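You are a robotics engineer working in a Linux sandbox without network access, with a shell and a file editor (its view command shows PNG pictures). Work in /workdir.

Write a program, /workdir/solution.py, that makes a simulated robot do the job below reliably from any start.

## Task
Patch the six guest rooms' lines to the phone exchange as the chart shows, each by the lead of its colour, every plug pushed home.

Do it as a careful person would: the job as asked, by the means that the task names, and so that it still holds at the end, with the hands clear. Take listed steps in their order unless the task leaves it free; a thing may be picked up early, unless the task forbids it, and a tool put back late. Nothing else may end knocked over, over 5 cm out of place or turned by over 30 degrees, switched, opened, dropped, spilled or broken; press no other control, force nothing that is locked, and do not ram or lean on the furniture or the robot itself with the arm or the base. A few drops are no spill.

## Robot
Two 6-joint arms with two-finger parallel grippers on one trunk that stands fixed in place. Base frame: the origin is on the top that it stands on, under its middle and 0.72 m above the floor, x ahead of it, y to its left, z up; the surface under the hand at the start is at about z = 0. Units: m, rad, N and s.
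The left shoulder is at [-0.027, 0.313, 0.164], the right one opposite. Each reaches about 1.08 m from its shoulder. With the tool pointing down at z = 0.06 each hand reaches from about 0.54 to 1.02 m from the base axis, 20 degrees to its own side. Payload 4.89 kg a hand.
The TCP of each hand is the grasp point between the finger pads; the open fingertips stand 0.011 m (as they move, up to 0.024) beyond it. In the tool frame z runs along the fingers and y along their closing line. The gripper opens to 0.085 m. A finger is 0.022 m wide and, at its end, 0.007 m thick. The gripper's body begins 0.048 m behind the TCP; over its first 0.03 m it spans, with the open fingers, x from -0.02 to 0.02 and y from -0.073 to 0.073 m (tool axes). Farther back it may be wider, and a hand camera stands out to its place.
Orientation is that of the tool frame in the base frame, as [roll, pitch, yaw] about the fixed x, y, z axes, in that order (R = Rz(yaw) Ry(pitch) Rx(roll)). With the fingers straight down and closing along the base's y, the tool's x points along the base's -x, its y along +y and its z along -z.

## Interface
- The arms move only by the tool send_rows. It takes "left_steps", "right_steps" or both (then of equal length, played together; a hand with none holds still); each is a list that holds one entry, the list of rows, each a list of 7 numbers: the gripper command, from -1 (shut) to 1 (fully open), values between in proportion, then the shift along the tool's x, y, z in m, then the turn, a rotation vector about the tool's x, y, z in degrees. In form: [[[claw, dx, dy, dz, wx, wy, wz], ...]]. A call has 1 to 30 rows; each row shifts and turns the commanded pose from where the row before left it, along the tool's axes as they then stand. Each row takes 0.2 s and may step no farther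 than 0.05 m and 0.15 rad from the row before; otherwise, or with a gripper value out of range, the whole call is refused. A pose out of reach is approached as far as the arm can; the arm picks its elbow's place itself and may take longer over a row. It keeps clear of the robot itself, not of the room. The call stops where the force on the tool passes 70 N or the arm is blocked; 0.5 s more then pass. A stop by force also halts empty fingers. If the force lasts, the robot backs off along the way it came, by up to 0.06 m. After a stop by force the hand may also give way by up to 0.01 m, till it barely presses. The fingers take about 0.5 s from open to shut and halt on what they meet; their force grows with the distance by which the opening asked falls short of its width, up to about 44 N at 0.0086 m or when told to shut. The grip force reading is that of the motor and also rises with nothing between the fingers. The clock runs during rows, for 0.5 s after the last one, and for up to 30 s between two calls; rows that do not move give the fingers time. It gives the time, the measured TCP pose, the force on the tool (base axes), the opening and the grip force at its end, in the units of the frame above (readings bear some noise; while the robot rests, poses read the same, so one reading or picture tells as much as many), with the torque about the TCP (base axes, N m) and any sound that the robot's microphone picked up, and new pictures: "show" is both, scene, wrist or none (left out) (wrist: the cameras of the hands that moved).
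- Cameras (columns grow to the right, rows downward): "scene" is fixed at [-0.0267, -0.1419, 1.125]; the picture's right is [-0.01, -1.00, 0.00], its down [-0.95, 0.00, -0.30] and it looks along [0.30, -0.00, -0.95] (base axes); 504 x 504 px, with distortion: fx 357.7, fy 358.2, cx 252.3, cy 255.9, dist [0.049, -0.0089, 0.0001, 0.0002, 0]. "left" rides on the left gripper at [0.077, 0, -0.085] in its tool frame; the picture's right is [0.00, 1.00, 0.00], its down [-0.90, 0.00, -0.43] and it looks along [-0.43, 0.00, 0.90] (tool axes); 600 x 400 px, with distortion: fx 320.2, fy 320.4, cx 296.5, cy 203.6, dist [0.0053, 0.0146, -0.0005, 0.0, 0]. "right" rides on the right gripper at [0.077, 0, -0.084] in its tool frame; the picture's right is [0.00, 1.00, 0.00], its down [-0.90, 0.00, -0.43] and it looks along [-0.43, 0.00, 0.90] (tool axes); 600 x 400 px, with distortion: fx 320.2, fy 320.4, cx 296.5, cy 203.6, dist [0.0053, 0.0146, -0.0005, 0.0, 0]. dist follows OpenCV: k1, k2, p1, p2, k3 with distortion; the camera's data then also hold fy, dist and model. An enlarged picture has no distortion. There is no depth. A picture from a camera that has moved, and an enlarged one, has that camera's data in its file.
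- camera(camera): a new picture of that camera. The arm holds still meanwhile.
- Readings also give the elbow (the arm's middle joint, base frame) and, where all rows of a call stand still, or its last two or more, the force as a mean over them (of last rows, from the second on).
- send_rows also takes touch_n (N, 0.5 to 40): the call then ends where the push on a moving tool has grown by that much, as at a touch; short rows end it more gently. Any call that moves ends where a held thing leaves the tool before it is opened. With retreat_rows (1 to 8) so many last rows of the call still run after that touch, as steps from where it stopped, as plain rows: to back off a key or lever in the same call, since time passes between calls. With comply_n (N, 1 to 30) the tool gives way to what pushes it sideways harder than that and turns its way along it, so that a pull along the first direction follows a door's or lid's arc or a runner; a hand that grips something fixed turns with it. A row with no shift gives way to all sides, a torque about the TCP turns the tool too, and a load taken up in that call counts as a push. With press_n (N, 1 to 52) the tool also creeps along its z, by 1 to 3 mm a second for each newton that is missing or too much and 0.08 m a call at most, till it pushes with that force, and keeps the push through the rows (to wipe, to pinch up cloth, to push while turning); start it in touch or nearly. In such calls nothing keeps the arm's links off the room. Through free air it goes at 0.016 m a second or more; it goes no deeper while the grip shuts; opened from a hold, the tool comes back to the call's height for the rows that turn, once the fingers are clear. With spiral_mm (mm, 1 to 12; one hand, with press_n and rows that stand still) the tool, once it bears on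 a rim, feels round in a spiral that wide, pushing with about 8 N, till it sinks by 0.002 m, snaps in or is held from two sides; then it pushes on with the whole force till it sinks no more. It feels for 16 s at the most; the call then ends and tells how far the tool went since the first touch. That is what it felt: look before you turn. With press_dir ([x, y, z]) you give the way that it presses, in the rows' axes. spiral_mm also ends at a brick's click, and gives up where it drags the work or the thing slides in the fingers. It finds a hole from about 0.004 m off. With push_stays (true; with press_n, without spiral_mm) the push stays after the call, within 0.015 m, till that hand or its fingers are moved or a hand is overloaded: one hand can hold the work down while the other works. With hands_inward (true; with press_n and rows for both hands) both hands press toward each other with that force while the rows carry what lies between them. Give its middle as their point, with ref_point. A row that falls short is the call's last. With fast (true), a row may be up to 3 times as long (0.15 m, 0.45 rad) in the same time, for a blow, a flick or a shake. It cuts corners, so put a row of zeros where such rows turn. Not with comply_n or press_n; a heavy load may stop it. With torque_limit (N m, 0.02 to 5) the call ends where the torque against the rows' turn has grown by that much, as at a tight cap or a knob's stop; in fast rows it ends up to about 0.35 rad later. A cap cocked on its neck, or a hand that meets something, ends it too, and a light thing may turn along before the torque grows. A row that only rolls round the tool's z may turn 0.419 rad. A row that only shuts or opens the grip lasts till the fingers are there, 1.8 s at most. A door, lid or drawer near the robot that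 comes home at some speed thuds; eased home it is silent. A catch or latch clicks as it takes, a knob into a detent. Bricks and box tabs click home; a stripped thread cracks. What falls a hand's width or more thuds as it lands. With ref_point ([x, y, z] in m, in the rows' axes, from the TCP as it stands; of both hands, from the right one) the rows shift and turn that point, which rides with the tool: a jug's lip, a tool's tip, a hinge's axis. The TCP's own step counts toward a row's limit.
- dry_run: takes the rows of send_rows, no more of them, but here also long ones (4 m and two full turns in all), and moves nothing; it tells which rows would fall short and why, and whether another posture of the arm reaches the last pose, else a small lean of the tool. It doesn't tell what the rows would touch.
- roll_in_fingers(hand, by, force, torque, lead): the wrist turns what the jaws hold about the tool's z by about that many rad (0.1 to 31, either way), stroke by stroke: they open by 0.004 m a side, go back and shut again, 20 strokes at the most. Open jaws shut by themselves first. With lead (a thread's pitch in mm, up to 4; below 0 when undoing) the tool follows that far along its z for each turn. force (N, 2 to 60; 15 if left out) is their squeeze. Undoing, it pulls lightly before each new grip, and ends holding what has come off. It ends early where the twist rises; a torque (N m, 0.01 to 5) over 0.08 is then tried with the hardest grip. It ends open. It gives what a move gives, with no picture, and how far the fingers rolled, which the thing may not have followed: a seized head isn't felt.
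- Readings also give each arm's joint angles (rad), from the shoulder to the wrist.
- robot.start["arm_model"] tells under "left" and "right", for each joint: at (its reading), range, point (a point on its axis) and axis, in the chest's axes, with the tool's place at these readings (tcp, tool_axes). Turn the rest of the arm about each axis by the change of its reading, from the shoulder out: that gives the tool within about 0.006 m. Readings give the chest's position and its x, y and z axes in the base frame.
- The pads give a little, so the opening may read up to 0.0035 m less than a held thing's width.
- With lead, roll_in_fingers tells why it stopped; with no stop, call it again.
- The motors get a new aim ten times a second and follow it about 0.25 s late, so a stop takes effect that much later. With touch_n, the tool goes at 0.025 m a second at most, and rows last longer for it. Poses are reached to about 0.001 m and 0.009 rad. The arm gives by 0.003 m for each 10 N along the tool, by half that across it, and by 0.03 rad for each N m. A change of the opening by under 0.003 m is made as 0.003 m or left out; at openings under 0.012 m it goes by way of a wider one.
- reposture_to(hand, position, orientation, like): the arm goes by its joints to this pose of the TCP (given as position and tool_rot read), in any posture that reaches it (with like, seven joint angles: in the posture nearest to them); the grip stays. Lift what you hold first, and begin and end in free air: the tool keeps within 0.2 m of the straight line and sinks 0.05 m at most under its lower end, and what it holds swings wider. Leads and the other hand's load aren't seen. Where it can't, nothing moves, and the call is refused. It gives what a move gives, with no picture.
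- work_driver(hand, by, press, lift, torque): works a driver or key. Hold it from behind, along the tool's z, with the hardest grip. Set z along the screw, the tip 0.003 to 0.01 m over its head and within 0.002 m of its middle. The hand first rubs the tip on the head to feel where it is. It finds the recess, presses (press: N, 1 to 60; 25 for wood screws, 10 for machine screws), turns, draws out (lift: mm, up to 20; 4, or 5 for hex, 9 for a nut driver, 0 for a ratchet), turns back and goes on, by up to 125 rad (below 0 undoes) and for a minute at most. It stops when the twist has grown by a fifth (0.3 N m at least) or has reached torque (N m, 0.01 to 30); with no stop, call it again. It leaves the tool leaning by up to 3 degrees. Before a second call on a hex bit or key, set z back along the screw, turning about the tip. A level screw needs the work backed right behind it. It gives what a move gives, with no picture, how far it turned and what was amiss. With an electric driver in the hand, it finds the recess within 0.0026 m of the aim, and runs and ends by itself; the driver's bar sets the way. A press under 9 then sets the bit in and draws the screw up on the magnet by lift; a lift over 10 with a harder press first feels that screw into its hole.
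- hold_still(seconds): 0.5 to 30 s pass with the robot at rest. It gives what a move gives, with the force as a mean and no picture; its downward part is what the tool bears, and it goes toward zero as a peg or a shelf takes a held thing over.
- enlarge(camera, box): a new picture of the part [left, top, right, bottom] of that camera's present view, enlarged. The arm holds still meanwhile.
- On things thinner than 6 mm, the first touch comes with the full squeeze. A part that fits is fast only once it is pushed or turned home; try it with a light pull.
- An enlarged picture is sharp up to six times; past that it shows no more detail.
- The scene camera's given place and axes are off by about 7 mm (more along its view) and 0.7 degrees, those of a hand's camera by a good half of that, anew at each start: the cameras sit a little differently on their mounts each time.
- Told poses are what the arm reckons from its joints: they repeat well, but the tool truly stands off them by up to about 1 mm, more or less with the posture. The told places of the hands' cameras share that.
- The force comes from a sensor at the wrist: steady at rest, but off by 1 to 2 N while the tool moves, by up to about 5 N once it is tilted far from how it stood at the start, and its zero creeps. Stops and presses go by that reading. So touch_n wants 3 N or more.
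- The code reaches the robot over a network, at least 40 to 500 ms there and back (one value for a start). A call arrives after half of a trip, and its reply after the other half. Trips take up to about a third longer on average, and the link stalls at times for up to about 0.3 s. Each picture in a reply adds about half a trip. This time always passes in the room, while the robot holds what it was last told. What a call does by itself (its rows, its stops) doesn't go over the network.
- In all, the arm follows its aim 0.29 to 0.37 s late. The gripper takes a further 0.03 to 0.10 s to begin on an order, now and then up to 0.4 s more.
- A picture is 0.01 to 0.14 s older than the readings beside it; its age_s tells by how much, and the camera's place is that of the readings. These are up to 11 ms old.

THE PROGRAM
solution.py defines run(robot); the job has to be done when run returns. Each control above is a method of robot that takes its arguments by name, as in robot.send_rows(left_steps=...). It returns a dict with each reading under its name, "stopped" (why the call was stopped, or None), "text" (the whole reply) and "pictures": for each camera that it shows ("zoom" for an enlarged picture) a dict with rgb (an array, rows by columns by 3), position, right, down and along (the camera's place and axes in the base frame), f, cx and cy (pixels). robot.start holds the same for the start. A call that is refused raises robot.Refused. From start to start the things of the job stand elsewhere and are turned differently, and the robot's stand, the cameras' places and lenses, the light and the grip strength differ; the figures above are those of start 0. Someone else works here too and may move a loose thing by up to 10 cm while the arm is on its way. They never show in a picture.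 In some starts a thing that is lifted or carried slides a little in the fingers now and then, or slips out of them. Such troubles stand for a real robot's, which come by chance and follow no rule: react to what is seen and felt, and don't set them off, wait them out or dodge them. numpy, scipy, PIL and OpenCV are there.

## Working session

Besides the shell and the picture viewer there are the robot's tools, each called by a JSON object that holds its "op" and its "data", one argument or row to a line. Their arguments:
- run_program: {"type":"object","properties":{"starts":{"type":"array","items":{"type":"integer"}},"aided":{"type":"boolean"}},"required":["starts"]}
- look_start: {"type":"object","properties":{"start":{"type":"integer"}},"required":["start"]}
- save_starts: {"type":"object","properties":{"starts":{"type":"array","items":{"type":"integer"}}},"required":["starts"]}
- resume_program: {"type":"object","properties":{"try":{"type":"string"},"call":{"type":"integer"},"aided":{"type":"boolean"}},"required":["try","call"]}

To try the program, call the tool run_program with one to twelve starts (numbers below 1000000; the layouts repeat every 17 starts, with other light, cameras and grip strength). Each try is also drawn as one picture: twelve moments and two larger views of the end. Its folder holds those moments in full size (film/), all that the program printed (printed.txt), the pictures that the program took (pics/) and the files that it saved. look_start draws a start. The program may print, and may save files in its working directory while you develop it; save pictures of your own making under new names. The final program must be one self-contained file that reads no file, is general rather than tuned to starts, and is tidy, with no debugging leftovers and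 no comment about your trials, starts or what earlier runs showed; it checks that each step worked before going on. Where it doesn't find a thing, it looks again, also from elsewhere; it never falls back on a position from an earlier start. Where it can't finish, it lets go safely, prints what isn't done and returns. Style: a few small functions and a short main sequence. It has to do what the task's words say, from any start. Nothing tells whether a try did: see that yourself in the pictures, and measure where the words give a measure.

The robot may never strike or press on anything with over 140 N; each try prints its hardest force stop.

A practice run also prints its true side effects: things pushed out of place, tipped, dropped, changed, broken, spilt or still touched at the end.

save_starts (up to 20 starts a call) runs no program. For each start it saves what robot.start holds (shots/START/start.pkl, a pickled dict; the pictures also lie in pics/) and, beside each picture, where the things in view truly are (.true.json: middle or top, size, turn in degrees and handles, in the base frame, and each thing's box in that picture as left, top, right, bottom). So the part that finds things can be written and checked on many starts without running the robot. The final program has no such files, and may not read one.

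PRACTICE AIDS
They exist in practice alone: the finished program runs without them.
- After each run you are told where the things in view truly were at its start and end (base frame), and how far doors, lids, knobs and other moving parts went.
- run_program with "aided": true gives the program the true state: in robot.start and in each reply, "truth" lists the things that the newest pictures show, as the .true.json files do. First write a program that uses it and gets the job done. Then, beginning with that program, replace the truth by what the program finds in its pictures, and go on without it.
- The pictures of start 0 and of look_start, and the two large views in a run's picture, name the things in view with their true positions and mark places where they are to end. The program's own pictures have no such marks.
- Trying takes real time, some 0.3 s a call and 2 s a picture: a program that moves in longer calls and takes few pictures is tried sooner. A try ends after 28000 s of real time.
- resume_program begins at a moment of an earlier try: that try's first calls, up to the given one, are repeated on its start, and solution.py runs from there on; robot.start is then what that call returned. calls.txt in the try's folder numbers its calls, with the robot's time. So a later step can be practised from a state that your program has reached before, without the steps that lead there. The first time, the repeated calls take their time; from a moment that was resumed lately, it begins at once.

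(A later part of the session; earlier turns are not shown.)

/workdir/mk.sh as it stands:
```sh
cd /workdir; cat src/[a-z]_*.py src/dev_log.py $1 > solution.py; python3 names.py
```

View /workdir/v/a.png

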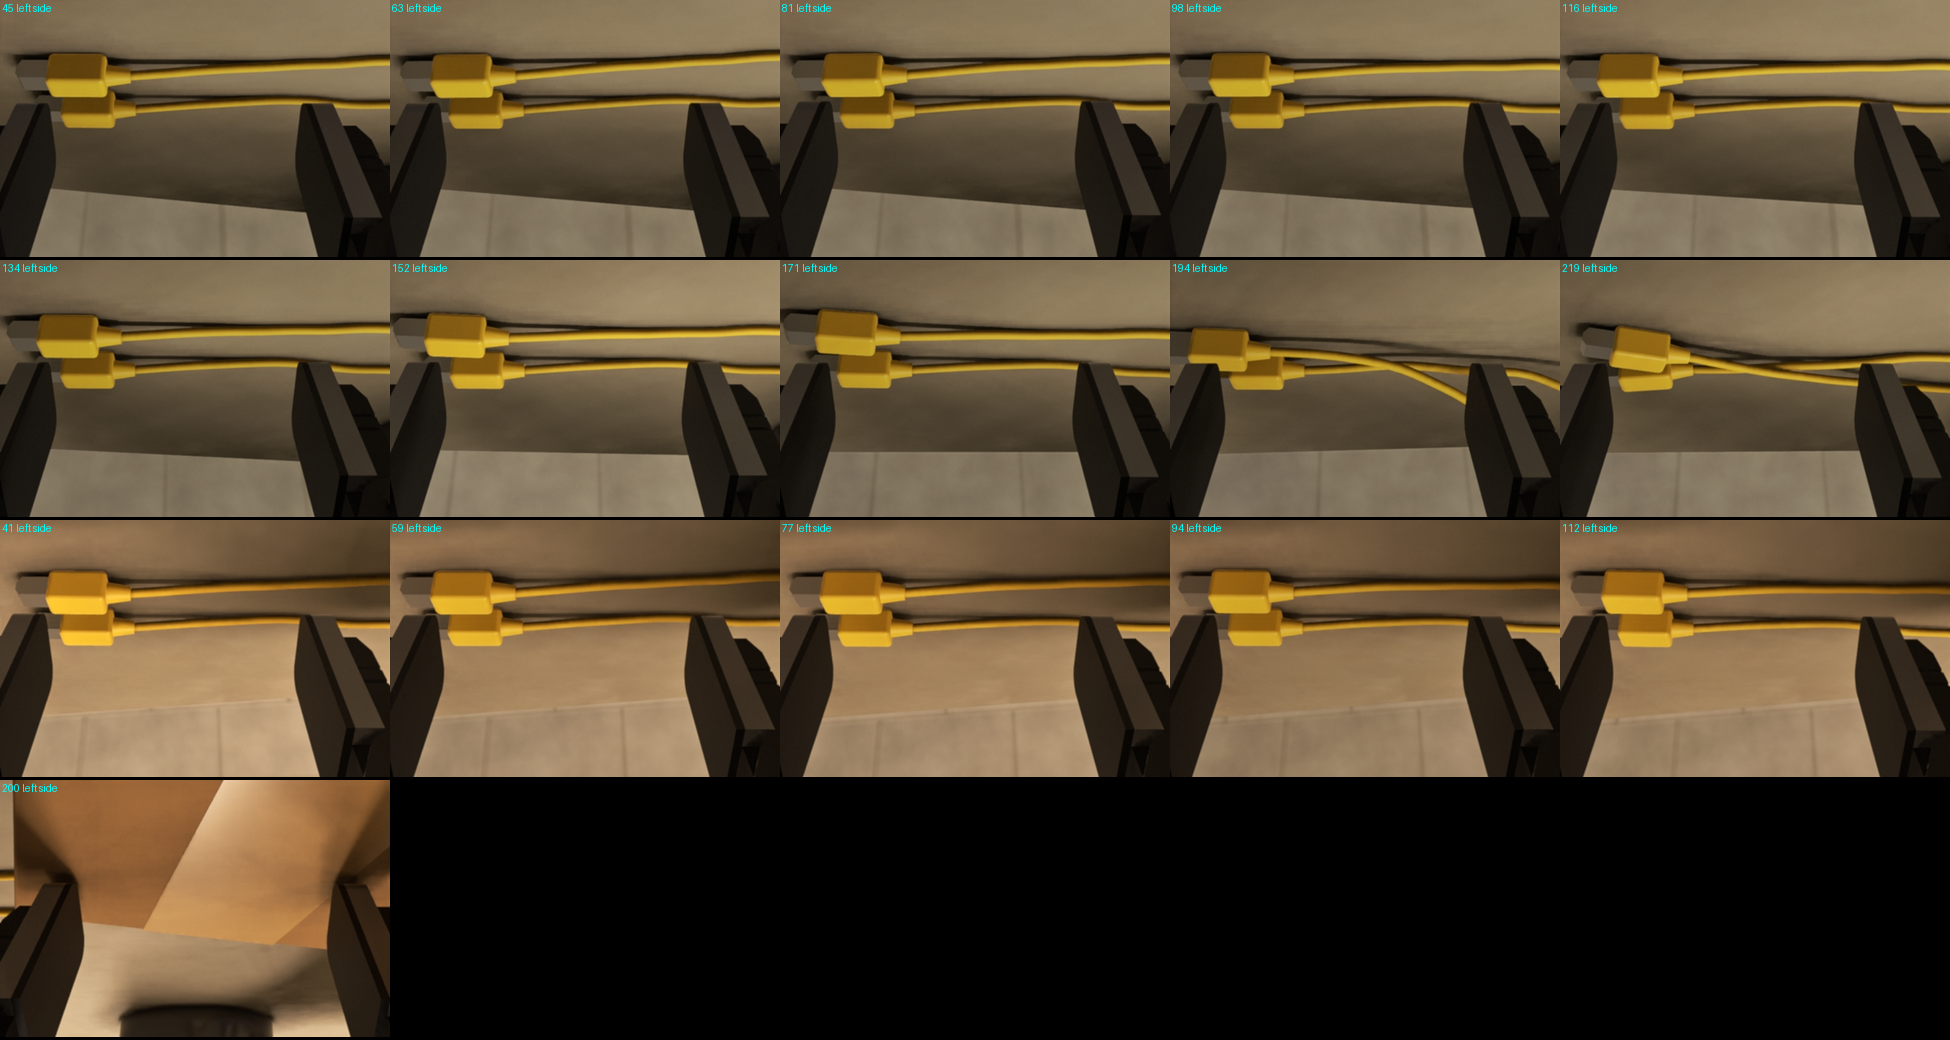

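```bash
cd /workdir && sh mk.sh && wc -l src/*.py && cat src/a_base.py src/b_arm.py
```

```text
   98 src/a_base.py
  162 src/b_arm.py
   88 src/c_boxes.py
   43 src/collect.py
   73 src/d_chart.py
   41 src/dev_log.py
  187 src/e_leads.py
   39 src/e_leadz_held.py
  323 src/f_desk.py
  518 src/g_work.py
   23 src/reach.py
 1595 total
"""Patch the guest rooms' lines to the phone exchange as the chart shows."""
import functools
import itertools
from dataclasses import dataclass

import cv2
import numpy as np
from scipy import ndimage
from scipy.optimize import least_squares, linear_sum_assignment
from scipy.spatial import ConvexHull
from scipy.spatial.distance import cdist
from scipy.spatial.transform import Rotation

MM = 0.001


class Trouble(Exception):
    """A step did not work."""


# ---------------------------------------------------------------- poses and pictures

def pose(position=(0, 0, 0), yaw=0.0, pitch=0.0, roll=0.0):
    """A 4 x 4 transform; the angles are in degrees."""
    result = np.eye(4)
    result[:3, :3] = Rotation.from_euler("xyz", [roll, pitch, yaw], degrees=True).as_matrix()
    result[:3, 3] = position
    return result


def shift(x=0.0, y=0.0, z=0.0):
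    result = np.eye(4)
    result[:3, 3] = x, y, z
    return result


def inv(frame):
    return np.linalg.inv(frame)


def apply(frame, points):
    return np.asarray(points, float) @ frame[:3, :3].T + frame[:3, 3]


def apart(frame, other):
    return np.linalg.norm(frame[:3, 3] - other[:3, 3])


def yaw_of(frame):
    return np.degrees(np.arctan2(-frame[0, 1], frame[1, 1]))


def wrap(angle):
    return (angle + 180.0) % 360.0 - 180.0


def grid(*axes):
    return np.stack(np.meshgrid(*axes, indexing="ij"), -1)


def sample(image, pixels):
    """Values of an image at a two-dimensional array of pixel positions."""
    return cv2.remap(image, pixels.astype(np.float32), None, cv2.INTER_LINEAR,
                     borderMode=cv2.BORDER_REPLICATE)


class View:
    """A picture with its camera; `mount` corrects the camera's told pose."""

    def __init__(self, picture, mount):
        self.rgb = np.asarray(picture["rgb"], np.float32)
        self.size = np.array(self.rgb.shape[1::-1])
        self.focal = np.array([picture["f"], picture.get("fy", picture["f"])])
        self.centre = np.array([picture["cx"], picture["cy"]])
        if picture.get("dist") is not None:
            matrix = np.vstack([np.column_stack([np.diag(self.focal), self.centre]), [0, 0, 1]])
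            self.rgb = cv2.undistort(self.rgb, matrix, np.asarray(picture["dist"], float))
        axes = np.column_stack([picture["right"], picture["down"], picture["along"]])
        self.told = pose(picture["position"])
        self.told[:3, :3] = Rotation.from_matrix(axes).as_matrix()
        self.frame = self.told @ mount

    def project(self, points):
        local = (np.asarray(points) - self.frame[:3, 3]) @ self.frame[:3, :3]
        return self.centre + self.focal * local[..., :2] / np.maximum(local[..., 2:], 1e-3)

    def shows(self, points, margin=0):
        pixels = self.project(points)
        return np.all((pixels >= margin) & (pixels <= self.size - 1 - margin), -1)

    def rays(self, pixels):
        flat = (np.asarray(pixels, float) - self.centre) / self.focal
        return np.concatenate([flat, np.ones_like(flat[..., :1])], -1) @ self.frame[:3, :3].T

    def at_height(self, pixels, z):
        """Where the rays through these pixels meet the level plane at height z."""
        rays = self.rays(pixels)
        return self.frame[:3, 3] + rays * (z - self.frame[2, 3]) / np.minimum(rays[..., 2:], -1e-3)


# ---------------------------------------------------------------- the arms

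# A hand's frame lies where the fingers hold a plug: x ahead (away from the camera), z up the
# fingers. A "place" is that frame as (x, y, z, yaw, pitch, roll), with the yaw not wrapped.
TOOL_IN_HAND = pose((0, 0, 21 * MM), pitch=180)
FULL_GAP, MOST_ROWS = 85 * MM, 30
WRIST, WRIST_LINK, WRIST_OFFSET = (0, 0, 0.263), 0.1, 0.127
SHOULDER_LEVEL, SHOULDER_OFFSET, UPPER_ARM, FOREARM, LINK_RADIUS = 0.164, 0.138, 0.425, 0.392, 0.06


def frame_of(place):
    return pose(place[:3], *place[3:])


def place_of(frame, near_yaw=0.0):
    roll, pitch, yaw = Rotation.from_matrix(frame[:3, :3]).as_euler("xyz", degrees=True)
    return np.array([*frame[:3, 3], near_yaw + wrap(yaw - near_yaw), pitch, roll])


def at_level(place, z):
    return np.array([*place[:2], z, *place[3:]])


def twist(vector):
    """The transform of a shift and a rotation vector."""
    result = shift(*vector[:3])
    result[:3, :3] = cv2.Rodrigues(np.array(vector[3:6], float))[0]
    return result


class Arm:
    """One arm with its gripper and camera."""

    def __init__(self, robot, side):
        self.robot, self.side = robot, side
        self.sign = 1 if side == "left" else -1
        self.reply = robot.start
        self.base = np.array(robot.start["arm_model"][side]["point"][0][:2])
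        self.gap = FULL_GAP
        self.heard, self.way_back = "", []
        self.mount, self.boxes, self.table_tint = np.eye(4), None, None
        self.aim = place_of(self.frame)
        self.first_view = View(robot.camera(camera=side)["pictures"][side], self.mount)
        self.camera_in_hand = inv(self.frame) @ self.first_view.told

    def read(self, name):
        return np.array(self.reply[f"{self.side}_{name}"])

    @property
    def frame(self):
        tool = pose(self.read("position"), *np.degrees(self.read("tool_rot")[::-1]))
        return tool @ inv(TOOL_IN_HAND)

    def radius(self, frame):
        """How far the wrist stands from the arm's base with the hand at this frame."""
        return np.linalg.norm(apply(frame, WRIST)[:2] - self.base)

    def heading(self, frame):
        x, y = apply(frame, WRIST)[:2] - self.base
        return np.degrees(np.arctan2(y, x) + self.sign * np.arcsin(min(1, WRIST_OFFSET / np.hypot(x, y))))

    def place_for(self, frame):
        """The frame as a place, with the yaw that keeps the wrist within its range."""
        return place_of(frame, self.heading(frame))

    def joints(self, frame):
        """The arm's corners from shoulder to wrist with the hand at this frame; None if out of reach."""
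        plane = pose((*self.base, SHOULDER_LEVEL), self.heading(frame))
        link = np.cross(plane[:3, 1], frame[:3, 2])
        out, side, up = apply(inv(plane), apply(frame, WRIST) - WRIST_LINK * link / np.linalg.norm(link))
        span = np.hypot(out, up)
        if not 0.11 < span < UPPER_ARM + FOREARM - 0.01:
            return None
        lift = np.arctan2(up, out) + np.arccos((UPPER_ARM ** 2 + span ** 2 - FOREARM ** 2) / (2 * UPPER_ARM * span))
        x, y, z = UPPER_ARM * np.cos(lift), -self.sign * SHOULDER_OFFSET, UPPER_ARM * np.sin(lift)
        return apply(plane, [(0, 0, 0), (0, y, 0), (x, y, z), (x, 0, z), (out, 0, up), (out, side, up)])

    def path(self, places, step, turn, first=None):
        """The way from the present aim or a first place through these places, cut into steps."""
        path = []
        for start, end in zip([self.aim if first is None else first, *places], places):
            change = np.subtract(end, start)
            count = max(1, np.linalg.norm(change[:3]) / step, np.linalg.norm(change[3:]) / turn)
            path += list(np.linspace(start, end, int(np.ceil(count)) + 1)[1:])
        return path

    def rows(self, path):
        rows, tool = [], frame_of(self.aim) @ TOOL_IN_HAND
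        for place in path:
            move = inv(tool) @ frame_of(place) @ TOOL_IN_HAND
            way = move[:3, 3].round(4)
            angles = Rotation.from_matrix(move[:3, :3]).as_rotvec(degrees=True).round(2)
            rows.append([2 * float(self.gap) / FULL_GAP - 1, *way.tolist(), *angles.tolist()])
            tool = tool @ twist([*way, *np.radians(angles)])
        return rows

    def can_reach(self, *places):
        paths = [self.path(places, 0.02 * coarse, 8 * coarse) for coarse in (1, 1.5, 2.2, 3.5, 8)]
        rows = self.rows(next((path for path in paths if len(path) <= MOST_ROWS), paths[-1]))
        try:
            reply = self.robot.dry_run(**{f"{self.side}_steps": [rows]})
        except self.robot.Refused:
            return False
        return "would fall short" not in reply["text"]

    def move(self, *places, step=0.04, turn=6.5, **options):
        """Go through the places; tells whether the last was reached without a stop."""
        path = [self.aim, *self.path(places, step, turn)]
        rows = self.rows(path[1:])
        for first in range(0, len(rows), MOST_ROWS):
            self.reply = self.robot.send_rows(**{f"{self.side}_steps": [rows[first:first + MOST_ROWS]]}, **options)
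            self.heard += " ".join(line for line in self.reply["text"].splitlines() if "heard" in line)
            if self.reply["stopped"] or "out of reach" in self.reply["text"]:
                misses = [apart(frame_of(place), self.frame) + abs(wrap(place[3] - yaw_of(self.frame))) * MM for place in path]
                self.way_back = path[np.argmin(misses)::-1]
                self.aim = place_of(self.frame, self.way_back[0][3])
                return False
        self.aim = np.array(places[-1], float)
        return True

    def go(self, *places, **options):
        """A move through free air, after which the reading corrects the aim."""
        arrived = self.move(*places, **options)
        error = place_of(self.frame, self.aim[3]) - self.aim
        self.aim = self.aim + error * np.where(np.abs(error) > [1.5 * MM] * 3 + [0.8] * 3, 1.0, 0.35)
        return arrived

    def go_back(self, **options):
        """After a stop, ease off and return the way the hand came."""
        way = self.way_back
        self.go(*way[:2], step=5 * MM)
        self.go(*way[2:], way[-1], **options)

    def go_or_return(self, *places, **options):
        arrived = self.go(*places, **options)
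        if not arrived:
            self.go_back(**options)
        return arrived

    def set_gap(self, gap):
        self.gap = gap
        self.move(self.aim)

    def viewpoint(self, point, distance, yaw=0.0, pitch=0.0, slant=18.0):
        """The place from which the camera sees a point at `slant` degrees to the fingers."""
        sight = distance * np.array([np.sin(np.radians(slant)), 0, -np.cos(np.radians(slant))])
        offset = self.camera_in_hand[:3, 3] + sight
        return place_of(pose(point, yaw, pitch) @ shift(*-offset), yaw)

    def look(self, points=None):
        """A picture from the hand's camera, enlarged to the given points."""
        if points is None:
            return View(self.robot.camera(camera=self.side)["pictures"][self.side], self.mount)
        whole = self.first_view
        whole.frame = self.frame @ self.camera_in_hand @ self.mount
        pixels = whole.project(np.reshape(points, (-1, 3)))
        size = whole.size * np.clip(np.max(np.ptp(pixels, axis=0) / whole.size), 0.18, 0.95)
        corner = np.clip((pixels.min(0) + pixels.max(0) - size) / 2, 0, whole.size - size)
        box = [int(round(edge)) for edge in (*corner, *(corner + size))]
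        return View(self.robot.enlarge(camera=self.side, box=box)["pictures"]["zoom"], self.mount)
```

```bash
cd /workdir && cat src/f_desk.py
```

```text
# ---------------------------------------------------------------- moving about the desk

CARRY_LEVEL, TRAVEL_LEVEL, LANES = 0.085, 0.11, (-0.09, -0.06, -0.035)
LEAST_HAND_RADIUS, LEAST_WRIST_RADIUS = 0.13, 0.29
DESK_BEHIND, DESK_HALF_WIDTH = 0.44, 0.74
CAMERA_POLE = link_solid((0, 0, 0), (0, 0, 0.5), 0.03), Solid(np.vstack(
    [block([-0.055, 0.055], [-0.055, 0.055], [0, 0.02]), block([-0.04, 0.075], [-0.03, 0.03], [0.115])]), False)
NARROW_GAP, WIDE_GAP, LOOKING_GAP = 20 * MM, 26 * MM, 60 * MM

# Postures from which to look at the desk: the hand's yaw and pitch, and the view's angle to the fingers.
FROM_ABOVE = [(yaw, pitch, 15) for yaw in (0, -90, 90) for pitch in (0, 20, 40)]
STRAIGHT_DOWN = (0, 15, 15), (0, 28, 28), (-90, 20, 20), (90, 20, 20)

# The ways to hold a plug so that it can go into a jack, as the hand's frame in the plug's.
JACK_GRIPS = [pose((-back * MM, 0, 0), pitch=lean) @ pose(yaw=yaw)
              for yaw in (0, 180) for back, lean in ((3, 0), (6, 7), (9, 15))]


@dataclass(frozen=True)
class Jack:
    box: int
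    number: int

    def frame(self, arm, depth=HOME):
        """The frame of a plug whose nose is so deep in this jack."""
        return arm.boxes[self.box] @ shift(*JACKS[self.number]) @ shift(depth - NOSE_TIP)

    def approach(self, arm, grip, depth=-3.5 * MM):
        """The places by which a hand comes down in front of this jack."""
        front = arm.place_for(self.frame(arm, depth) @ grip)
        return at_level(front, CARRY_LEVEL), front

    def __str__(self):
        return f"room 11{self.number + 1}" if self.box == GUESTS else f"exchange {'ABCDEF'[self.number]}"


ALL_JACKS = [Jack(box, number) for box in (GUESTS, EXCHANGE) for number in range(len(JACKS))]


@functools.lru_cache
def hand_outline(gap):
    """Points on the fingers, gripper, wrist and camera, in the hand's frame."""
    inner = gap / 2 / MM
    heights, depths, widths = np.transpose([
        (-2.5, 11, inner + 7), (1.5, 11, inner + 12.5), (5.5, 11, inner + 14.5), (35, 11, inner + 16),
        (44, 19, inner + 31), (55, 20, inner + 33), (88, 25, 68), (105, 38, 68), (120, 40, 45), (190, 42, 42),
        (210, 55, 55), (330, 60, 60)])
    points = [block([-105, -80, -55], [-25, 0, 25], [85, 110, 135])]
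    for z in [-2.5, 1.5, *np.arange(5.5, 110, 5), *np.arange(120, 331, 30)]:
        ys = np.linspace(inner if z < 70 else 0, np.interp(z, heights, widths), 3)
        points.append(block(np.linspace(-1, 1, 4) * np.interp(z, heights, depths), [*ys, *-ys], [z]))
    return np.vstack(points) * MM


def finger_solids(arm):
    inner = arm.gap / 2 / MM - 3
    return [Solid(apply(arm.frame, block([-13, 13], [side * inner, side * (inner + 12)], [0, 40]) * MM), False)
            for side in (1, -1)]


def link_solids(arm, frame):
    """The base, shoulder and upper arm with the hand at this frame."""
    joints = arm.joints(frame)
    corners = [(*arm.base, 0.03), *([] if joints is None else joints[:3])]
    return [link_solid(start, end, LINK_RADIUS + 0.015) for start, end in zip(corners, corners[1:])]


def rest_place(arm):
    return np.array([0.27, arm.sign * 0.15, 0.6, 0, 0, 0])


def clearance(points, solids):
    return min((solid.distance(points).min() for solid in solids), default=1.0)


def off_base(arm, place):
    """The place with the hand leant and drawn away from its own arm's base; None if it is far enough."""
    frame = frame_of(place)
    radius = np.linalg.norm(place[:2] - arm.base)
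    out = np.array([*(place[:2] - arm.base), 0]) / radius
    push = max(0, LEAST_HAND_RADIUS - radius)
    lean = np.arcsin(max(-1, (LEAST_WRIST_RADIUS - radius - push) / WRIST[2])) - np.arcsin(frame[:3, 2] @ out)
    frame = twist([0, 0, 0, *np.cross((0, 0, lean), out)]) @ frame
    return np.array([*(place[:3] + push * out), *place_of(frame, place[3])[3:]]) if lean > 0 else None


def round_base(arm, corners):
    """The way through the corners, bent where the hand would come too near its own arm's base."""
    places = [corners[0]]
    for start, end in zip(corners, corners[1:]):
        steps = np.linspace(start, end, int(np.linalg.norm((end - start)[:2]) / 0.035) + 2)[1:]
        *between, last = [off_base(arm, place) for place in steps]
        places += [place for place in between if place is not None] + [end if last is None else last]
    return [*places[:-1], corners[-1]]


class Desk:
    """The two arms, of which one works at a time, and what is known of the things on the desk."""

    def __init__(self, robot):
        self.arms = [Arm(robot, side) for side in ("left", "right")]
        self.working = set(self.arms)
        self.middle, self.solids = shift(0.3), []
        self.hands = {jack: [] for jack in ALL_JACKS}
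        self.wanted, self.seated, self.draped = {}, {}, set()
        self.overview, self.last_seen, self.tried, self.on_side, self.last_roll = None, {}, [], [], 0

    def local(self, points):
        """Points as seen from the middle between the two boxes."""
        return apply(inv(self.middle), points)

    def nearest_first(self, point):
        return sorted(self.arms, key=lambda arm: -arm.sign * self.local(point)[1])

    def seats(self, colour):
        """Where the plugs of a colour sit in their jacks."""
        return [jack.frame(self.arms[0])[:3, 3] for jack in self.seated if self.wanted[jack] == colour]

    def seat(self, jack):
        """Note that a plug sits in this jack, and keep the fingers off it and its stiff end of cord."""
        self.seated[jack] = Solid(apply(jack.frame(self.arms[0]), [*BODY, *ring(-38 * MM, 4 * MM)]))

    def room(self, arm, frame, gap):
        """How far hand and arm stay from the boxes, the chart and the walls; -1 if out of reach."""
        joints = arm.joints(frame)
        if joints is None:
            return -1.0

        def leeway(points):
            x, y, _ = self.local(points).T
            return min(clearance(points, self.solids), DESK_BEHIND - x.max(), DESK_HALF_WIDTH - np.abs(y).max())

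        links = np.linspace(joints[2:-1], joints[3:], 6).reshape(-1, 3)
        return min(leeway(apply(frame, hand_outline(gap))), min(leeway(links), *links[:, 2]) - LINK_RADIUS)

    def over_boxes(self, points):
        """Which of the points lie over the boxes or the plugs in them, or behind them."""
        x, y, _ = self.local(points).T
        return (x > -0.055) & (np.abs(y) < BOX_SPACING + 0.01)

    def in_lane(self, place, lane, level):
        """The place drawn back to a lane in front of the boxes."""
        x, y, _ = self.local(place[:3])
        return np.array([*apply(self.middle, (min(x, lane), y, 0))[:2], level, *place[3:]])

    def route(self, arm, goal, then=()):
        """Places that lead the hand clear of everything to the goal, or None. Leads go by a lane."""
        carrying = arm.gap == 0
        level = CARRY_LEVEL if carrying else TRAVEL_LEVEL
        first, last = (at_level(place, max(place[2], level)) for place in (arm.aim, goal))
        low = min(first[2], last[2])
        lanes = [[self.in_lane(place, lane, low) for place in (first, last)] for lane in LANES]
        level_way = [at_level(first, low), at_level(last, low)]
        turn_first = [np.array([*first[:3], *last[3:]]), at_level(last, max(first[2], last[2]))]
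        for way in [*lanes, level_way] if carrying else [[], level_way, turn_first, lanes[1]]:
            places = [*round_base(arm, [first, *way, last]), goal]
            room = [self.room(arm, frame_of(place), arm.gap) for place in arm.path(places, 0.025, 15, first)]
            if min(room) >= min(0.012, room[0], max(room[-1], 0)) - 2 * MM and arm.can_reach(*places, *then):
                return places
        return None

    def travel(self, arm, goal, then=()):
        places = self.route(arm, goal, then)
        return places is not None and arm.go_or_return(*places)

    def park(self, arm):
        rest = rest_place(arm)
        if not (self.travel(arm, rest) or self.travel(arm, rest + [0.1, -arm.sign * 0.1, -0.2, 0, 0, 0]) and self.travel(arm, rest)):
            raise Trouble(f"the {arm.side} arm did not get out of the way")
        self.working.discard(arm)

    def use(self, arm):
        """Make room for an arm by parking the other one."""
        for other in self.working - {arm}:
            self.park(other)
        self.working.add(arm)

    def lookouts(self, point, distance, postures):
        """Arms and places from which to look at a point; first those that are new and from which little is hidden."""
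        around, found = block(*[np.linspace(-0.09, 0.09, 7)] * 2, [0.01]) + (*point[:2], 0), []
        for rank, (arm, other) in enumerate(itertools.permutations(self.nearest_first(point))):
            solids = self.solids + link_solids(other, frame_of(rest_place(other)))
            for number, posture in enumerate(postures):
                place = arm.viewpoint((*point[:2], 0), distance, *posture)
                frame = frame_of(place)
                if self.room(arm, frame, LOOKING_GAP) > 0.02:
                    rays = np.linspace(around, (frame @ arm.camera_in_hand)[:3, 3], 20)
                    hidden = np.any([solid.distance(rays) < 0 for solid in solids + link_solids(arm, frame)], (0, 1))
                    found.append((40 * hidden.mean() + 8 * rank + number + 2 * self.tries_near(frame, 0.04), arm, place))
        return [(arm, place) for _, arm, place in sorted(found, key=lambda item: item[0])]

    def survey(self, point, size=0.15, distance=0.38, postures=FROM_ABOVE):
        """A look from above at the desk within `size` of a point, or None if no camera gets there."""
        for arm, place in self.lookouts(point, distance, postures):
            self.use(arm)
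            arm.gap = LOOKING_GAP
            if self.travel(arm, place):
                arm.robot.tag = 'survey'  # DEV
                self.tried.append(arm.frame)
                view = arm.look(apply(pose((*point[:2], 0), place[3]), [(-size, 0, 0), (size, 0, 0)]))
                if arm.table_tint is None:
                    around = grid(*[np.linspace(-0.08, 0.08, 40)] * 2, [0])[:, :, 0] + point
                    arm.table_tint = np.median(tints(sample(view.rgb, view.project(around))), (0, 1))
                return self.see(arm, view)
        return None

    def see(self, arm, view):
        """The view with its leads and loose plugs made out."""
        solids = [*self.solids, *CAMERA_POLE, *finger_solids(arm)]
        solids += [solid for each in self.arms for solid in link_solids(each, each.frame)]
        sight = Sight(view, arm.table_tint, solids)
        arm.robot.note(solids=[(q.planes, np.unique(q.points.astype(np.float32), axis=0)[::1 if len(q.points) < 900 else 4], q.coloured) for q in solids], tint=arm.table_tint)  # DEV
        sight.plugs = [plug for plug in sight.plugs if all(
            np.linalg.norm(view.project(seat) - view.project(plug.frame[:3, 3])) > 0.012 * sight.scale
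            for seat in self.seats(plug.colour))]
        self.last_seen.update({plug.colour: plug.frame[:3, 3] for plug in sight.plugs if plug.is_clear})
        return sight

    def tries_near(self, frame, distance):
        """How often a hand has been to about this place for the present jack; in the same posture counts more."""
        return sum(1 + 0.5 * np.allclose(frame, earlier, atol=0.08)
                   for earlier in self.tried if apart(frame, earlier) < distance)


# ---------------------------------------------------------------- getting to know the desk

def raise_arms(desk):
    for arm in sorted(desk.arms, key=lambda arm: arm.sign * arm.aim[1]):
        arm.go(at_level(arm.aim, max(arm.aim[2], 0.33)), (0.36, arm.sign * 0.36, 0.5, 0, 0, 0))


def locate_boxes(desk, arm):
    """Find the boxes from above, looking again until they are in the middle of the picture."""
    for y in (0, 0.15, -0.12):
        middle = shift(0.3, y)
        for _ in range(3):
            arm.go(arm.viewpoint(apply(middle, (0.04, 0, BOX_HEIGHT)), 0.40, slant=15))
            guess, (score, middle) = middle, find_boxes(arm.look())
            print('boxes', round(score, 2), middle[:2, 3], yaw_of(middle))  # DEV
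            if score > 0.45 and apart(guess, middle) < 0.03:
                desk.middle = middle
                boxes = [middle @ shift(y=side * BOX_SPACING / 2) for side in (1, -1)]
                desk.solids = [box_solid(box) for box in boxes]
                return boxes
    raise Trouble("the jack boxes were not found")


def calibrate(desk, arm, boxes):
    """Look at the jacks from several sides to learn the camera's mount and the boxes' frames."""
    sightings, arm.boxes = [], boxes
    for which in (GUESTS, EXCHANGE)[::arm.sign]:
        for yaw, pitch, distance in ((0, -20, 0.24), (-35, -15, 0.2), (0, 0, 0.2), (35, -15, 0.2)):
            row = apply(arm.boxes[which], block([0], [-0.125, 0.125], [0.01, 0.06]))
            if any(desk.travel(arm, arm.viewpoint(row.mean(0), distance, yaw, lean, 28)) for lean in (pitch, 0)):
                view = arm.look(row)
                sightings.append((view, which, find_jacks(view, arm.boxes[which], which, 0.02)))
                arm.mount, arm.boxes, _ = adjust(sightings, boxes)
    sightings = [(view, which, find_jacks(view, arm.boxes[which], which, 3 * MM)) for view, which, _ in sightings]
    arm.mount, arm.boxes, misfit = adjust(sightings, boxes)
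    print('calibrated', arm.side, [len(s[2]) for s in sightings], round(misfit, 2), (arm.boxes[0] + arm.boxes[1])[:3, 3] / 2)  # DEV
    if sum(len(jacks) for _, _, jacks in sightings) < 12 or misfit > 1.5:
        raise Trouble(f"the {arm.side} camera did not make out the jacks")
    desk.solids[:2] = map(box_solid, arm.boxes)


def learn_reach(desk, arm):
    """Note for each jack the grips in which this arm can bring a plug to it."""
    arm.gap = NARROW_GAP
    desk.travel(arm, arm.place_for(desk.middle @ shift(0, -arm.sign * 0.1, 0.2)))
    for jack, grip in itertools.product(ALL_JACKS, JACK_GRIPS):
        above, front = jack.approach(arm, grip, -5 * MM)
        if desk.route(arm, above, [front]) is not None:
            desk.hands[jack].append((arm, grip))
    print('reach', arm.side, [''.join(str(i) for i, g in enumerate(JACK_GRIPS) if any(a is arm and h is g for a, h in desk.hands[j])) for j in ALL_JACKS])  # DEV


def study_chart(desk, arm):
    """Read which colour each jack is to get, looking again until the chart is clear."""
    for y in (0, 0.1, -0.1):
        chart = desk.middle @ shift(0.18, y)
        for _ in range(3):
            centre = apply(chart @ SHEET, (0.15, 0, 0))
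            any(desk.travel(arm, arm.viewpoint(centre, 0.40, 0, pitch, 19)) for pitch in (-30, -20, -10))
            view = arm.look()
            score, chart = find_chart(view, desk.middle)
            rows = read_chart(view, chart)
            print('chart', round(score, 2), chart[:2, 3], yaw_of(chart), rows)  # DEV
            if rows and score > 0.62:
                desk.solids.append(chart_solid(chart))
                desk.wanted = {Jack(box, number): COLOURS.index(colour)
                               for colour, numbers in rows.items() for box, number in enumerate(numbers)}
                return
    raise Trouble("the chart could not be read")


def get_to_know(desk):
    left, right = desk.arms
    raise_arms(desk)
    desk.use(left)
    calibrate(desk, left, locate_boxes(desk, left))
    study_chart(desk, left)
    learn_reach(desk, left)
    desk.use(right)
    calibrate(desk, right, left.boxes)
    learn_reach(desk, right)


def order_leads(desk):
    """Look over both sides of the desk; the leads' colours, side by side and uppermost first.

    That side begins whose loose ends will be drawn farthest in front of the boxes.
    """
    breaks = np.zeros(len(COLOURS))
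    for x, y in ((0.14, -0.37), (-0.08, -0.37), (0.14, 0.37), (-0.08, 0.37)):
        sight = desk.survey(apply(desk.middle, (x, y, 0)))
        breaks += [sight.breaks(colour) if sight else 0 for colour in range(len(COLOURS))]
    ys = [desk.local(desk.last_seen.get(colour, (0, -1, 0)))[1] for colour in range(len(COLOURS))]
    inward = {jack: desk.local(jack.frame(desk.arms[0])[:3, 3])[1] * np.sign(ys[colour]) for jack, colour in desk.wanted.items()}
    first_side = ys[desk.wanted[min((jack for jack in inward if inward[jack] > 0), key=inward.get)]]
    print('breaks', dict(zip(COLOURS, breaks.tolist())))  # DEV
    return sorted(range(len(COLOURS)), key=lambda colour: (ys[colour] * first_side < 0, abs(ys[colour]) > BOX_SPACING, breaks[colour], abs(ys[colour])))
```

```bash
cd /workdir && sed -n 1,270p src/g_work.py
```

```text
# ---------------------------------------------------------------- choosing how to take a lead

HOVER = shift(z=0.08)
BOOT_GAP, CORD_GAP, ROLL_OVER, NOSE_DOWN = 16 * MM, 18 * MM, 58, 16
ANY_GRIPS = [pose(pitch=lean) @ pose(yaw=yaw) for yaw in (0, 180) for lean in (0, 12, -12, 25, -25, 38, -38)]
SEARCH_SPOTS = [(x, y, 0) for x in (-0.28, -0.08, 0.12, 0.3) for y in (-0.6, -0.37, -0.12, 0.12, 0.37, 0.6)]


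@dataclass
class Grasp:
    """A hand's frame around a plug or its cord; `grip` is that frame as seen from the plug."""
    cost: float
    arm: Arm
    plug: Plug
    frame: np.ndarray
    grip: np.ndarray
    gap: float
    fits_jack: bool = False
    by_cord: bool = False
    rolls: tuple = ()


def has_room(desk, arm, frame, gap):
    """Whether the open hand fits there, clear of the furniture, the cartons and the seated plugs."""
    points = apply(frame, hand_outline(gap))
    low = points[points[:, 2] < 0.066]
    in_carton = [desk.overview.label_at(low * [1, 1, 0] + [0, 0, z]) == CARTON for z in (0.012, 0.05)]
    return (arm.radius(frame) > 0.225 and not np.all(in_carton, axis=0).any()
            and clearance(low, desk.seated.values()) > 0 and desk.room(arm, frame, gap) > 2.5 * MM)


def clutter(plug, frame, gap):
    """How much of other leads lies between the open fingers, and of any lead under their tips."""
    ys = np.linspace(-1, 1, 30) * (gap / 2 + 9 * MM)
    labels = plug.sight.label_at(apply(frame, grid(np.arange(-13, 14, 2) * MM, ys, [0])[:, :, 0]))
    return np.mean((labels <= WHITE) & ((labels != plug.colour) | (np.abs(ys) > gap / 2)))


def awkwardness(desk, arm, plug, frame, gap, shyness):
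    """What speaks against putting the open hand there; infinite if it does not fit. `shyness` weighs clutter."""
    points = apply(frame, hand_outline(gap))
    plugs = [*desk.seated.values(), *(other.solid for other in plug.sight.plugs if other.is_clear)]
    to_plugs = clearance(points[points[:, 2] < 0.045], plugs)
    if to_plugs < 0 or not has_room(desk, arm, frame, gap):
        return np.inf
    lean = np.degrees(np.arccos(min(1, frame[2, 2])))
    return (lean / 30 + max(0, 5 - to_plugs / MM) / 12 + shyness * clutter(plug, frame, gap)
            + 0.3 * (arm not in desk.working) + desk.tries_near(frame, 0.012))


def off_table(frame, gap):
    """The shift along z that keeps the open fingers just above the table."""
    return shift(z=max(0, 0.9 * MM - apply(frame, hand_outline(gap))[:, 2].min()))


def plug_grasps(desk, plug, jack):
    """The ways to take a plug by its body; those in which it can go straight to the jack cost least."""
    hands = [(*hand, True) for hand in desk.hands[jack]] + list(itertools.product(desk.arms, ANY_GRIPS, [False]))
    postures = [(WIDE_GAP, 0), *((NARROW_GAP, roll) for roll in (0, 10, -10, 20, -20))]
    for (arm, grip, fits_jack), (gap, roll) in itertools.product(hands, postures):
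        tilted = plug.frame @ pose(roll=roll)
        raised = off_table(tilted @ grip, gap) @ grip
        if raised[2, 3] < 5 * MM and not (fits_jack and abs(roll) > 10):
            frame = tilted @ raised
            turn = abs(arm.place_for(frame)[3] - arm.place_for(jack.frame(arm) @ grip)[3])
            cost = (awkwardness(desk, arm, plug, frame, gap, 3) + 2.5 * (not fits_jack) + abs(roll) / 10
                    + 0.8 * (grip[1, 1] < 0) + 2 * (turn > 200) + 4 * max(0, 0.8 - plug.score))
            yield Grasp(cost, arm, plug, frame, raised, gap, fits_jack)


def boot_grasps(desk, plug):
    """The ways to take a plug by its round boot, so as to roll it over."""
    for arm, yaw, roll in itertools.product(desk.arms, (0, 180), (20, -20, 10, -10, 0)):
        tilted, grip = plug.frame @ pose(roll=roll), pose((-25 * MM, 0, 0), yaw)
        grip = off_table(tilted @ grip, BOOT_GAP) @ grip
        cost = awkwardness(desk, arm, plug, tilted @ grip, BOOT_GAP, 20) + 1 - abs(roll) / 10 + yaw / 300
        rolls = tuple(over for over in (ROLL_OVER, -ROLL_OVER) if over * roll <= 0)
        cost += 1.5 * (rolls == (desk.last_roll,))
        yield Grasp(2 + cost, arm, plug, tilted @ grip, grip, BOOT_GAP, by_cord=True, rolls=rolls)


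def cord_grasps(desk, plug):
    """The ways to take a lead by its cord, the nearer to the plug the better."""
    bits = list(plug.sight.find_cord(plug.colour)) + [plug.frame @ shift(-26 * MM, 0, -PLUG_LEVEL)] * plug.is_clear
    for bit in sorted(bits, key=lambda bit: apart(bit, plug.frame))[:24]:
        if any(np.linalg.norm(seat - bit[:3, 3]) < 0.07 for seat in desk.seats(plug.colour)):
            continue
        bit = bit @ pose(yaw=180 * ((inv(bit) @ plug.frame)[0, 3] < 0))
        bit = min((bit @ shift(y=aside * MM) for aside in (0, 2, -2, 4, -4)),
                  key=lambda frame: clutter(plug, frame @ shift(z=2 * MM), CORD_GAP))
        length = apart(bit, plug.frame)
        for arm, grip in itertools.product(desk.arms, ANY_GRIPS):
            frame = off_table(bit @ grip, CORD_GAP) @ bit @ grip
            cost = 3.5 + awkwardness(desk, arm, plug, frame, CORD_GAP, 20) + 0.8 * (grip[1, 1] < 0) + 15 * length
            yield Grasp(cost, arm, plug, frame, shift(-min(length, 0.06)) @ grip, CORD_GAP, by_cord=True)


def lies_on_side(desk, plug):
    return any(apart(plug.frame, frame) < 0.012 for frame in desk.on_side)


def grasps(desk, plugs, jack):
    """All the ways to take these plugs; of a lead's two, the one nearer to the boxes goes first."""
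    for plug in plugs:
        on_side = lies_on_side(desk, plug)
        for grasp in itertools.chain(plug_grasps(desk, plug, jack) if plug.is_clear else [],
                                     boot_grasps(desk, plug) if plug.is_clear and on_side else [],
                                     cord_grasps(desk, plug)):
            grasp.cost += 12 * abs(desk.local(plug.frame[:3, 3])[1]) + 4 * (on_side and not grasp.rolls)
            if np.isfinite(grasp.cost):
                yield grasp


def choose(desk, options):
    """The cheapest grasp that its arm reaches, with the route to the place above it."""
    refused = []
    for grasp in sorted(options, key=lambda grasp: grasp.cost):
        arm, place = grasp.arm, grasp.arm.place_for(grasp.frame)
        if sum(other.by_cord == grasp.by_cord for other in refused) > 30 or any(
                other.arm is arm and np.allclose(grasp.frame, other.frame, atol=0.01) for other in refused):
            continue
        desk.use(arm)
        arm.gap = grasp.gap
        places = desk.route(arm, place_of(grasp.frame @ HOVER, place[3]), then=[place])
        if places is not None:
            return grasp, places
        refused.append(grasp)
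    raise Trouble("no hand fits around the lead")


def search(desk, colour):
    """Looks for a lead: where it was last seen, at what may be its plug or cord, and ever farther off."""
    last = desk.last_seen.get(colour, desk.middle[:3, 3])
    hints = [(last, 1), *((spot, 0) for spot in apply(desk.middle, SEARCH_SPOTS))]
    hints += [(seat - (0.07, 0, 0), 0.15) for seat in desk.seats(colour)]
    visited = []
    while hints:
        hints.sort(key=lambda hint: hint[1] - np.linalg.norm(hint[0] - last))
        spot, _ = hints.pop()
        if (desk.local(spot)[0] > DESK_BEHIND - 0.08 or clearance(spot + (0, 0, 0.07), desk.solids) < 0
                or any(np.linalg.norm(spot - other) < 0.1 for other in visited)):
            continue
        visited.append(spot)
        if sight := desk.survey(spot):
            cord = list(sight.find_cord(colour))
            hints += [(plug.frame[:3, 3], 0.3) for plug in sight.plugs if plug.colour == colour and plug.score > 0.4]
            hints += [(bit[:3, 3], 0.1) for bit in cord if not sight.view.shows(bit[:3, 3], margin=40)]
            yield sight, cord


def loose_plugs(desk, colour):
    """A lead's loose plugs or, if none shows clearly, the best guess at its loose end."""
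    guesses, start = [], [*desk.seats(colour), desk.middle[:3, 3]][0]
    for looks, (sight, cord) in enumerate(search(desk, colour)):
        plugs = [plug for plug in sight.plugs if plug.colour == colour and plug.in_view]
        if any(plug.is_clear and desk.tries_near(plug.frame, 0.015) < 3.5 for plug in plugs):
            return [plug for plug in plugs if plug.is_clear]
        guesses += plugs + [Plug(colour, bit, min(0.3, np.linalg.norm(bit[:3, 3] - start) / 3), sight) for bit in cord]
        if looks >= 6 and len(guesses) > 10:
            return [max(guesses, key=lambda guess: guess.score - 0.07 * desk.tries_near(guess.frame, 0.03))]
    raise Trouble("the lead was not found")


def look_closer(desk, grasp):
    """The plug as it shows from above the grasp; the earlier guess if it does not show clearly."""
    arm, aimed = grasp.arm, grasp.plug
    around = apply(pose(grasp.frame[:3, 3], yaw_of(grasp.frame)), block([-0.055, 0.055], [-0.085, 0.085], [0]))
    arm.robot.tag = 'hover'  # DEV
    sight = desk.see(arm, arm.look(around))
    near = [plug for plug in sight.plugs if plug.colour == aimed.colour and apart(plug.frame, aimed.frame) < 0.015]
    if not (near or grasp.by_cord):
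        raise Trouble("the plug is no longer there")
    return [plug for plug in near if plug.is_clear] or [Plug(aimed.colour, aimed.frame, aimed.score * bool(near), sight)]


def hover_over(desk, plugs, jack):
    """Bring a hand above the handiest plug, looking again until the grasp is settled."""
    grasp, places = choose(desk, grasps(desk, plugs, jack))
    for _ in range(3):
        if not grasp.arm.go_or_return(*places):
            break
        before, (grasp, places) = grasp, choose(desk, grasps(desk, look_closer(desk, grasp), jack))
        if grasp.arm is before.arm and apart(grasp.frame, before.frame) < 0.03 and np.allclose(grasp.frame, before.frame, atol=0.25):
            break
    print('  grasp', grasp.arm.side, 'boot' if grasp.rolls else 'cord' if grasp.by_cord else 'direct' if grasp.fits_jack else 'relay', 'score %.2f' % grasp.plug.score, (desk.local(grasp.frame[:3, 3]) * 1e3).round(), place_of(grasp.frame)[3:].round(), grasp.gap, grasp.arm.robot.error(grasp.plug))  # DEV
    desk.tried.append(grasp.frame)
    if not grasp.arm.go_or_return(*places[-1:] if apart(grasp.arm.frame, frame_of(places[-1])) < 0.02 else places):
        raise Trouble("the hand did not get above the lead")
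    return grasp


# ---------------------------------------------------------------- taking, carrying and laying down

ON_ITS_SIDE, FLAT, ASKEW = 14.45 * MM, 15.7 * MM, 17.6 * MM
GENTLE = 8


def holds(grasp):
    least, most = (1 * MM, 9 * MM) if grasp.by_cord else (12.5 * MM, ASKEW)
    return least < grasp.arm.read("finger_gap") < most


def lower(arm, place):
    """Go down to a place, slowly at the end; tells whether nothing was in the way."""
    start = place + (arm.aim - place) * min(1, 0.018 / np.linalg.norm((arm.aim - place)[:3]))
    return arm.go(*np.linspace(start, place, 9), step=5 * MM, touch_n=GENTLE) or apart(arm.frame, frame_of(place)) < 4 * MM


def rise(arm):
    """Draw the hand back along its fingers, and up to the height at which it carries."""
    hand = frame_of(arm.aim)
    way = np.clip((CARRY_LEVEL - hand[2, 3]) / hand[2, 2], 0.01, 0.09 if hand[2, 2] > 0.7 else 0.015)
    back = place_of(hand @ shift(z=way), arm.aim[3])
    return arm.go(back, at_level(back, max(back[2], CARRY_LEVEL)), step=5 * MM, touch_n=GENTLE)


def let_go(arm):
    arm.set_gap(np.clip(arm.read("finger_gap") + 6 * MM, 16 * MM, FULL_GAP))
    any(rise(arm) for _ in range(2))


def lift(arm):
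    """Lift a lead; one that lies under a patched cord is first drawn out from beneath it."""
    low = arm.aim + [0, 0, 3 * MM, 0, 0, 0]
    if rise(arm):
        return True
    arm.go(low, step=3 * MM)
    outs = [low + [x, y, 0, 0, 0, 0] for x, y in ((-0.05, 0), (-0.03, 0.04), (-0.03, -0.04))]
    out = next((out for out in outs if arm.can_reach(out)), None)
    return out is not None and arm.go_or_return(out, step=3 * MM, touch_n=GENTLE) and rise(arm)


def take(desk, grasp):
    """Go down, shut the fingers and lift."""
    arm = grasp.arm
    if not lower(arm, place_of(grasp.frame, arm.aim[3])):
        rise(arm)
        raise Trouble("something is in the way of the fingers")
    arm.set_gap(0)
    print('  took', arm.read("finger_gap"), arm.read("gripper_force"))  # DEV
    if holds(grasp) and not grasp.by_cord and arm.read("finger_gap") < ON_ITS_SIDE and not lies_on_side(desk, grasp.plug):
        desk.on_side.append(grasp.plug.frame)
        raise Trouble("the plug lies on its side")
    if not (holds(grasp) and lift(arm) and holds(grasp)):
        raise Trouble("the lead did not come up in the fingers")


def carry(desk, grasp, goal, then):
    """Carry the lead to the goal, stopping if it catches; False if there is no way there."""
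    arm = grasp.arm
    places = desk.route(arm, goal, then)
    if places is None:
        return False
    way = np.array(arm.path(places, 0.02, 90))[:, :3]
    if np.any(desk.over_boxes(way) & (np.linalg.norm(way - goal[:3], axis=1) > 0.05)):
        desk.draped.add(grasp.plug.colour)
    if arm.go(*places, step=0.02, touch_n=GENTLE) and holds(grasp):
        return True
    if holds(grasp):
        arm.go_back(touch_n=GENTLE)
    desk.last_seen[grasp.plug.colour] = arm.frame[:3, 3]
    raise Trouble("the lead caught or slipped on the way")


def draw_clear(desk, arm, seat):
    """Raise the slack between a seated plug and the held one, and let it down well in front of the boxes."""
    start = arm.aim
    for lane, length in ((-0.16, 0.36), (-0.11, 0.36), (-0.11, 0.3), (-0.07, 0.3)):
```

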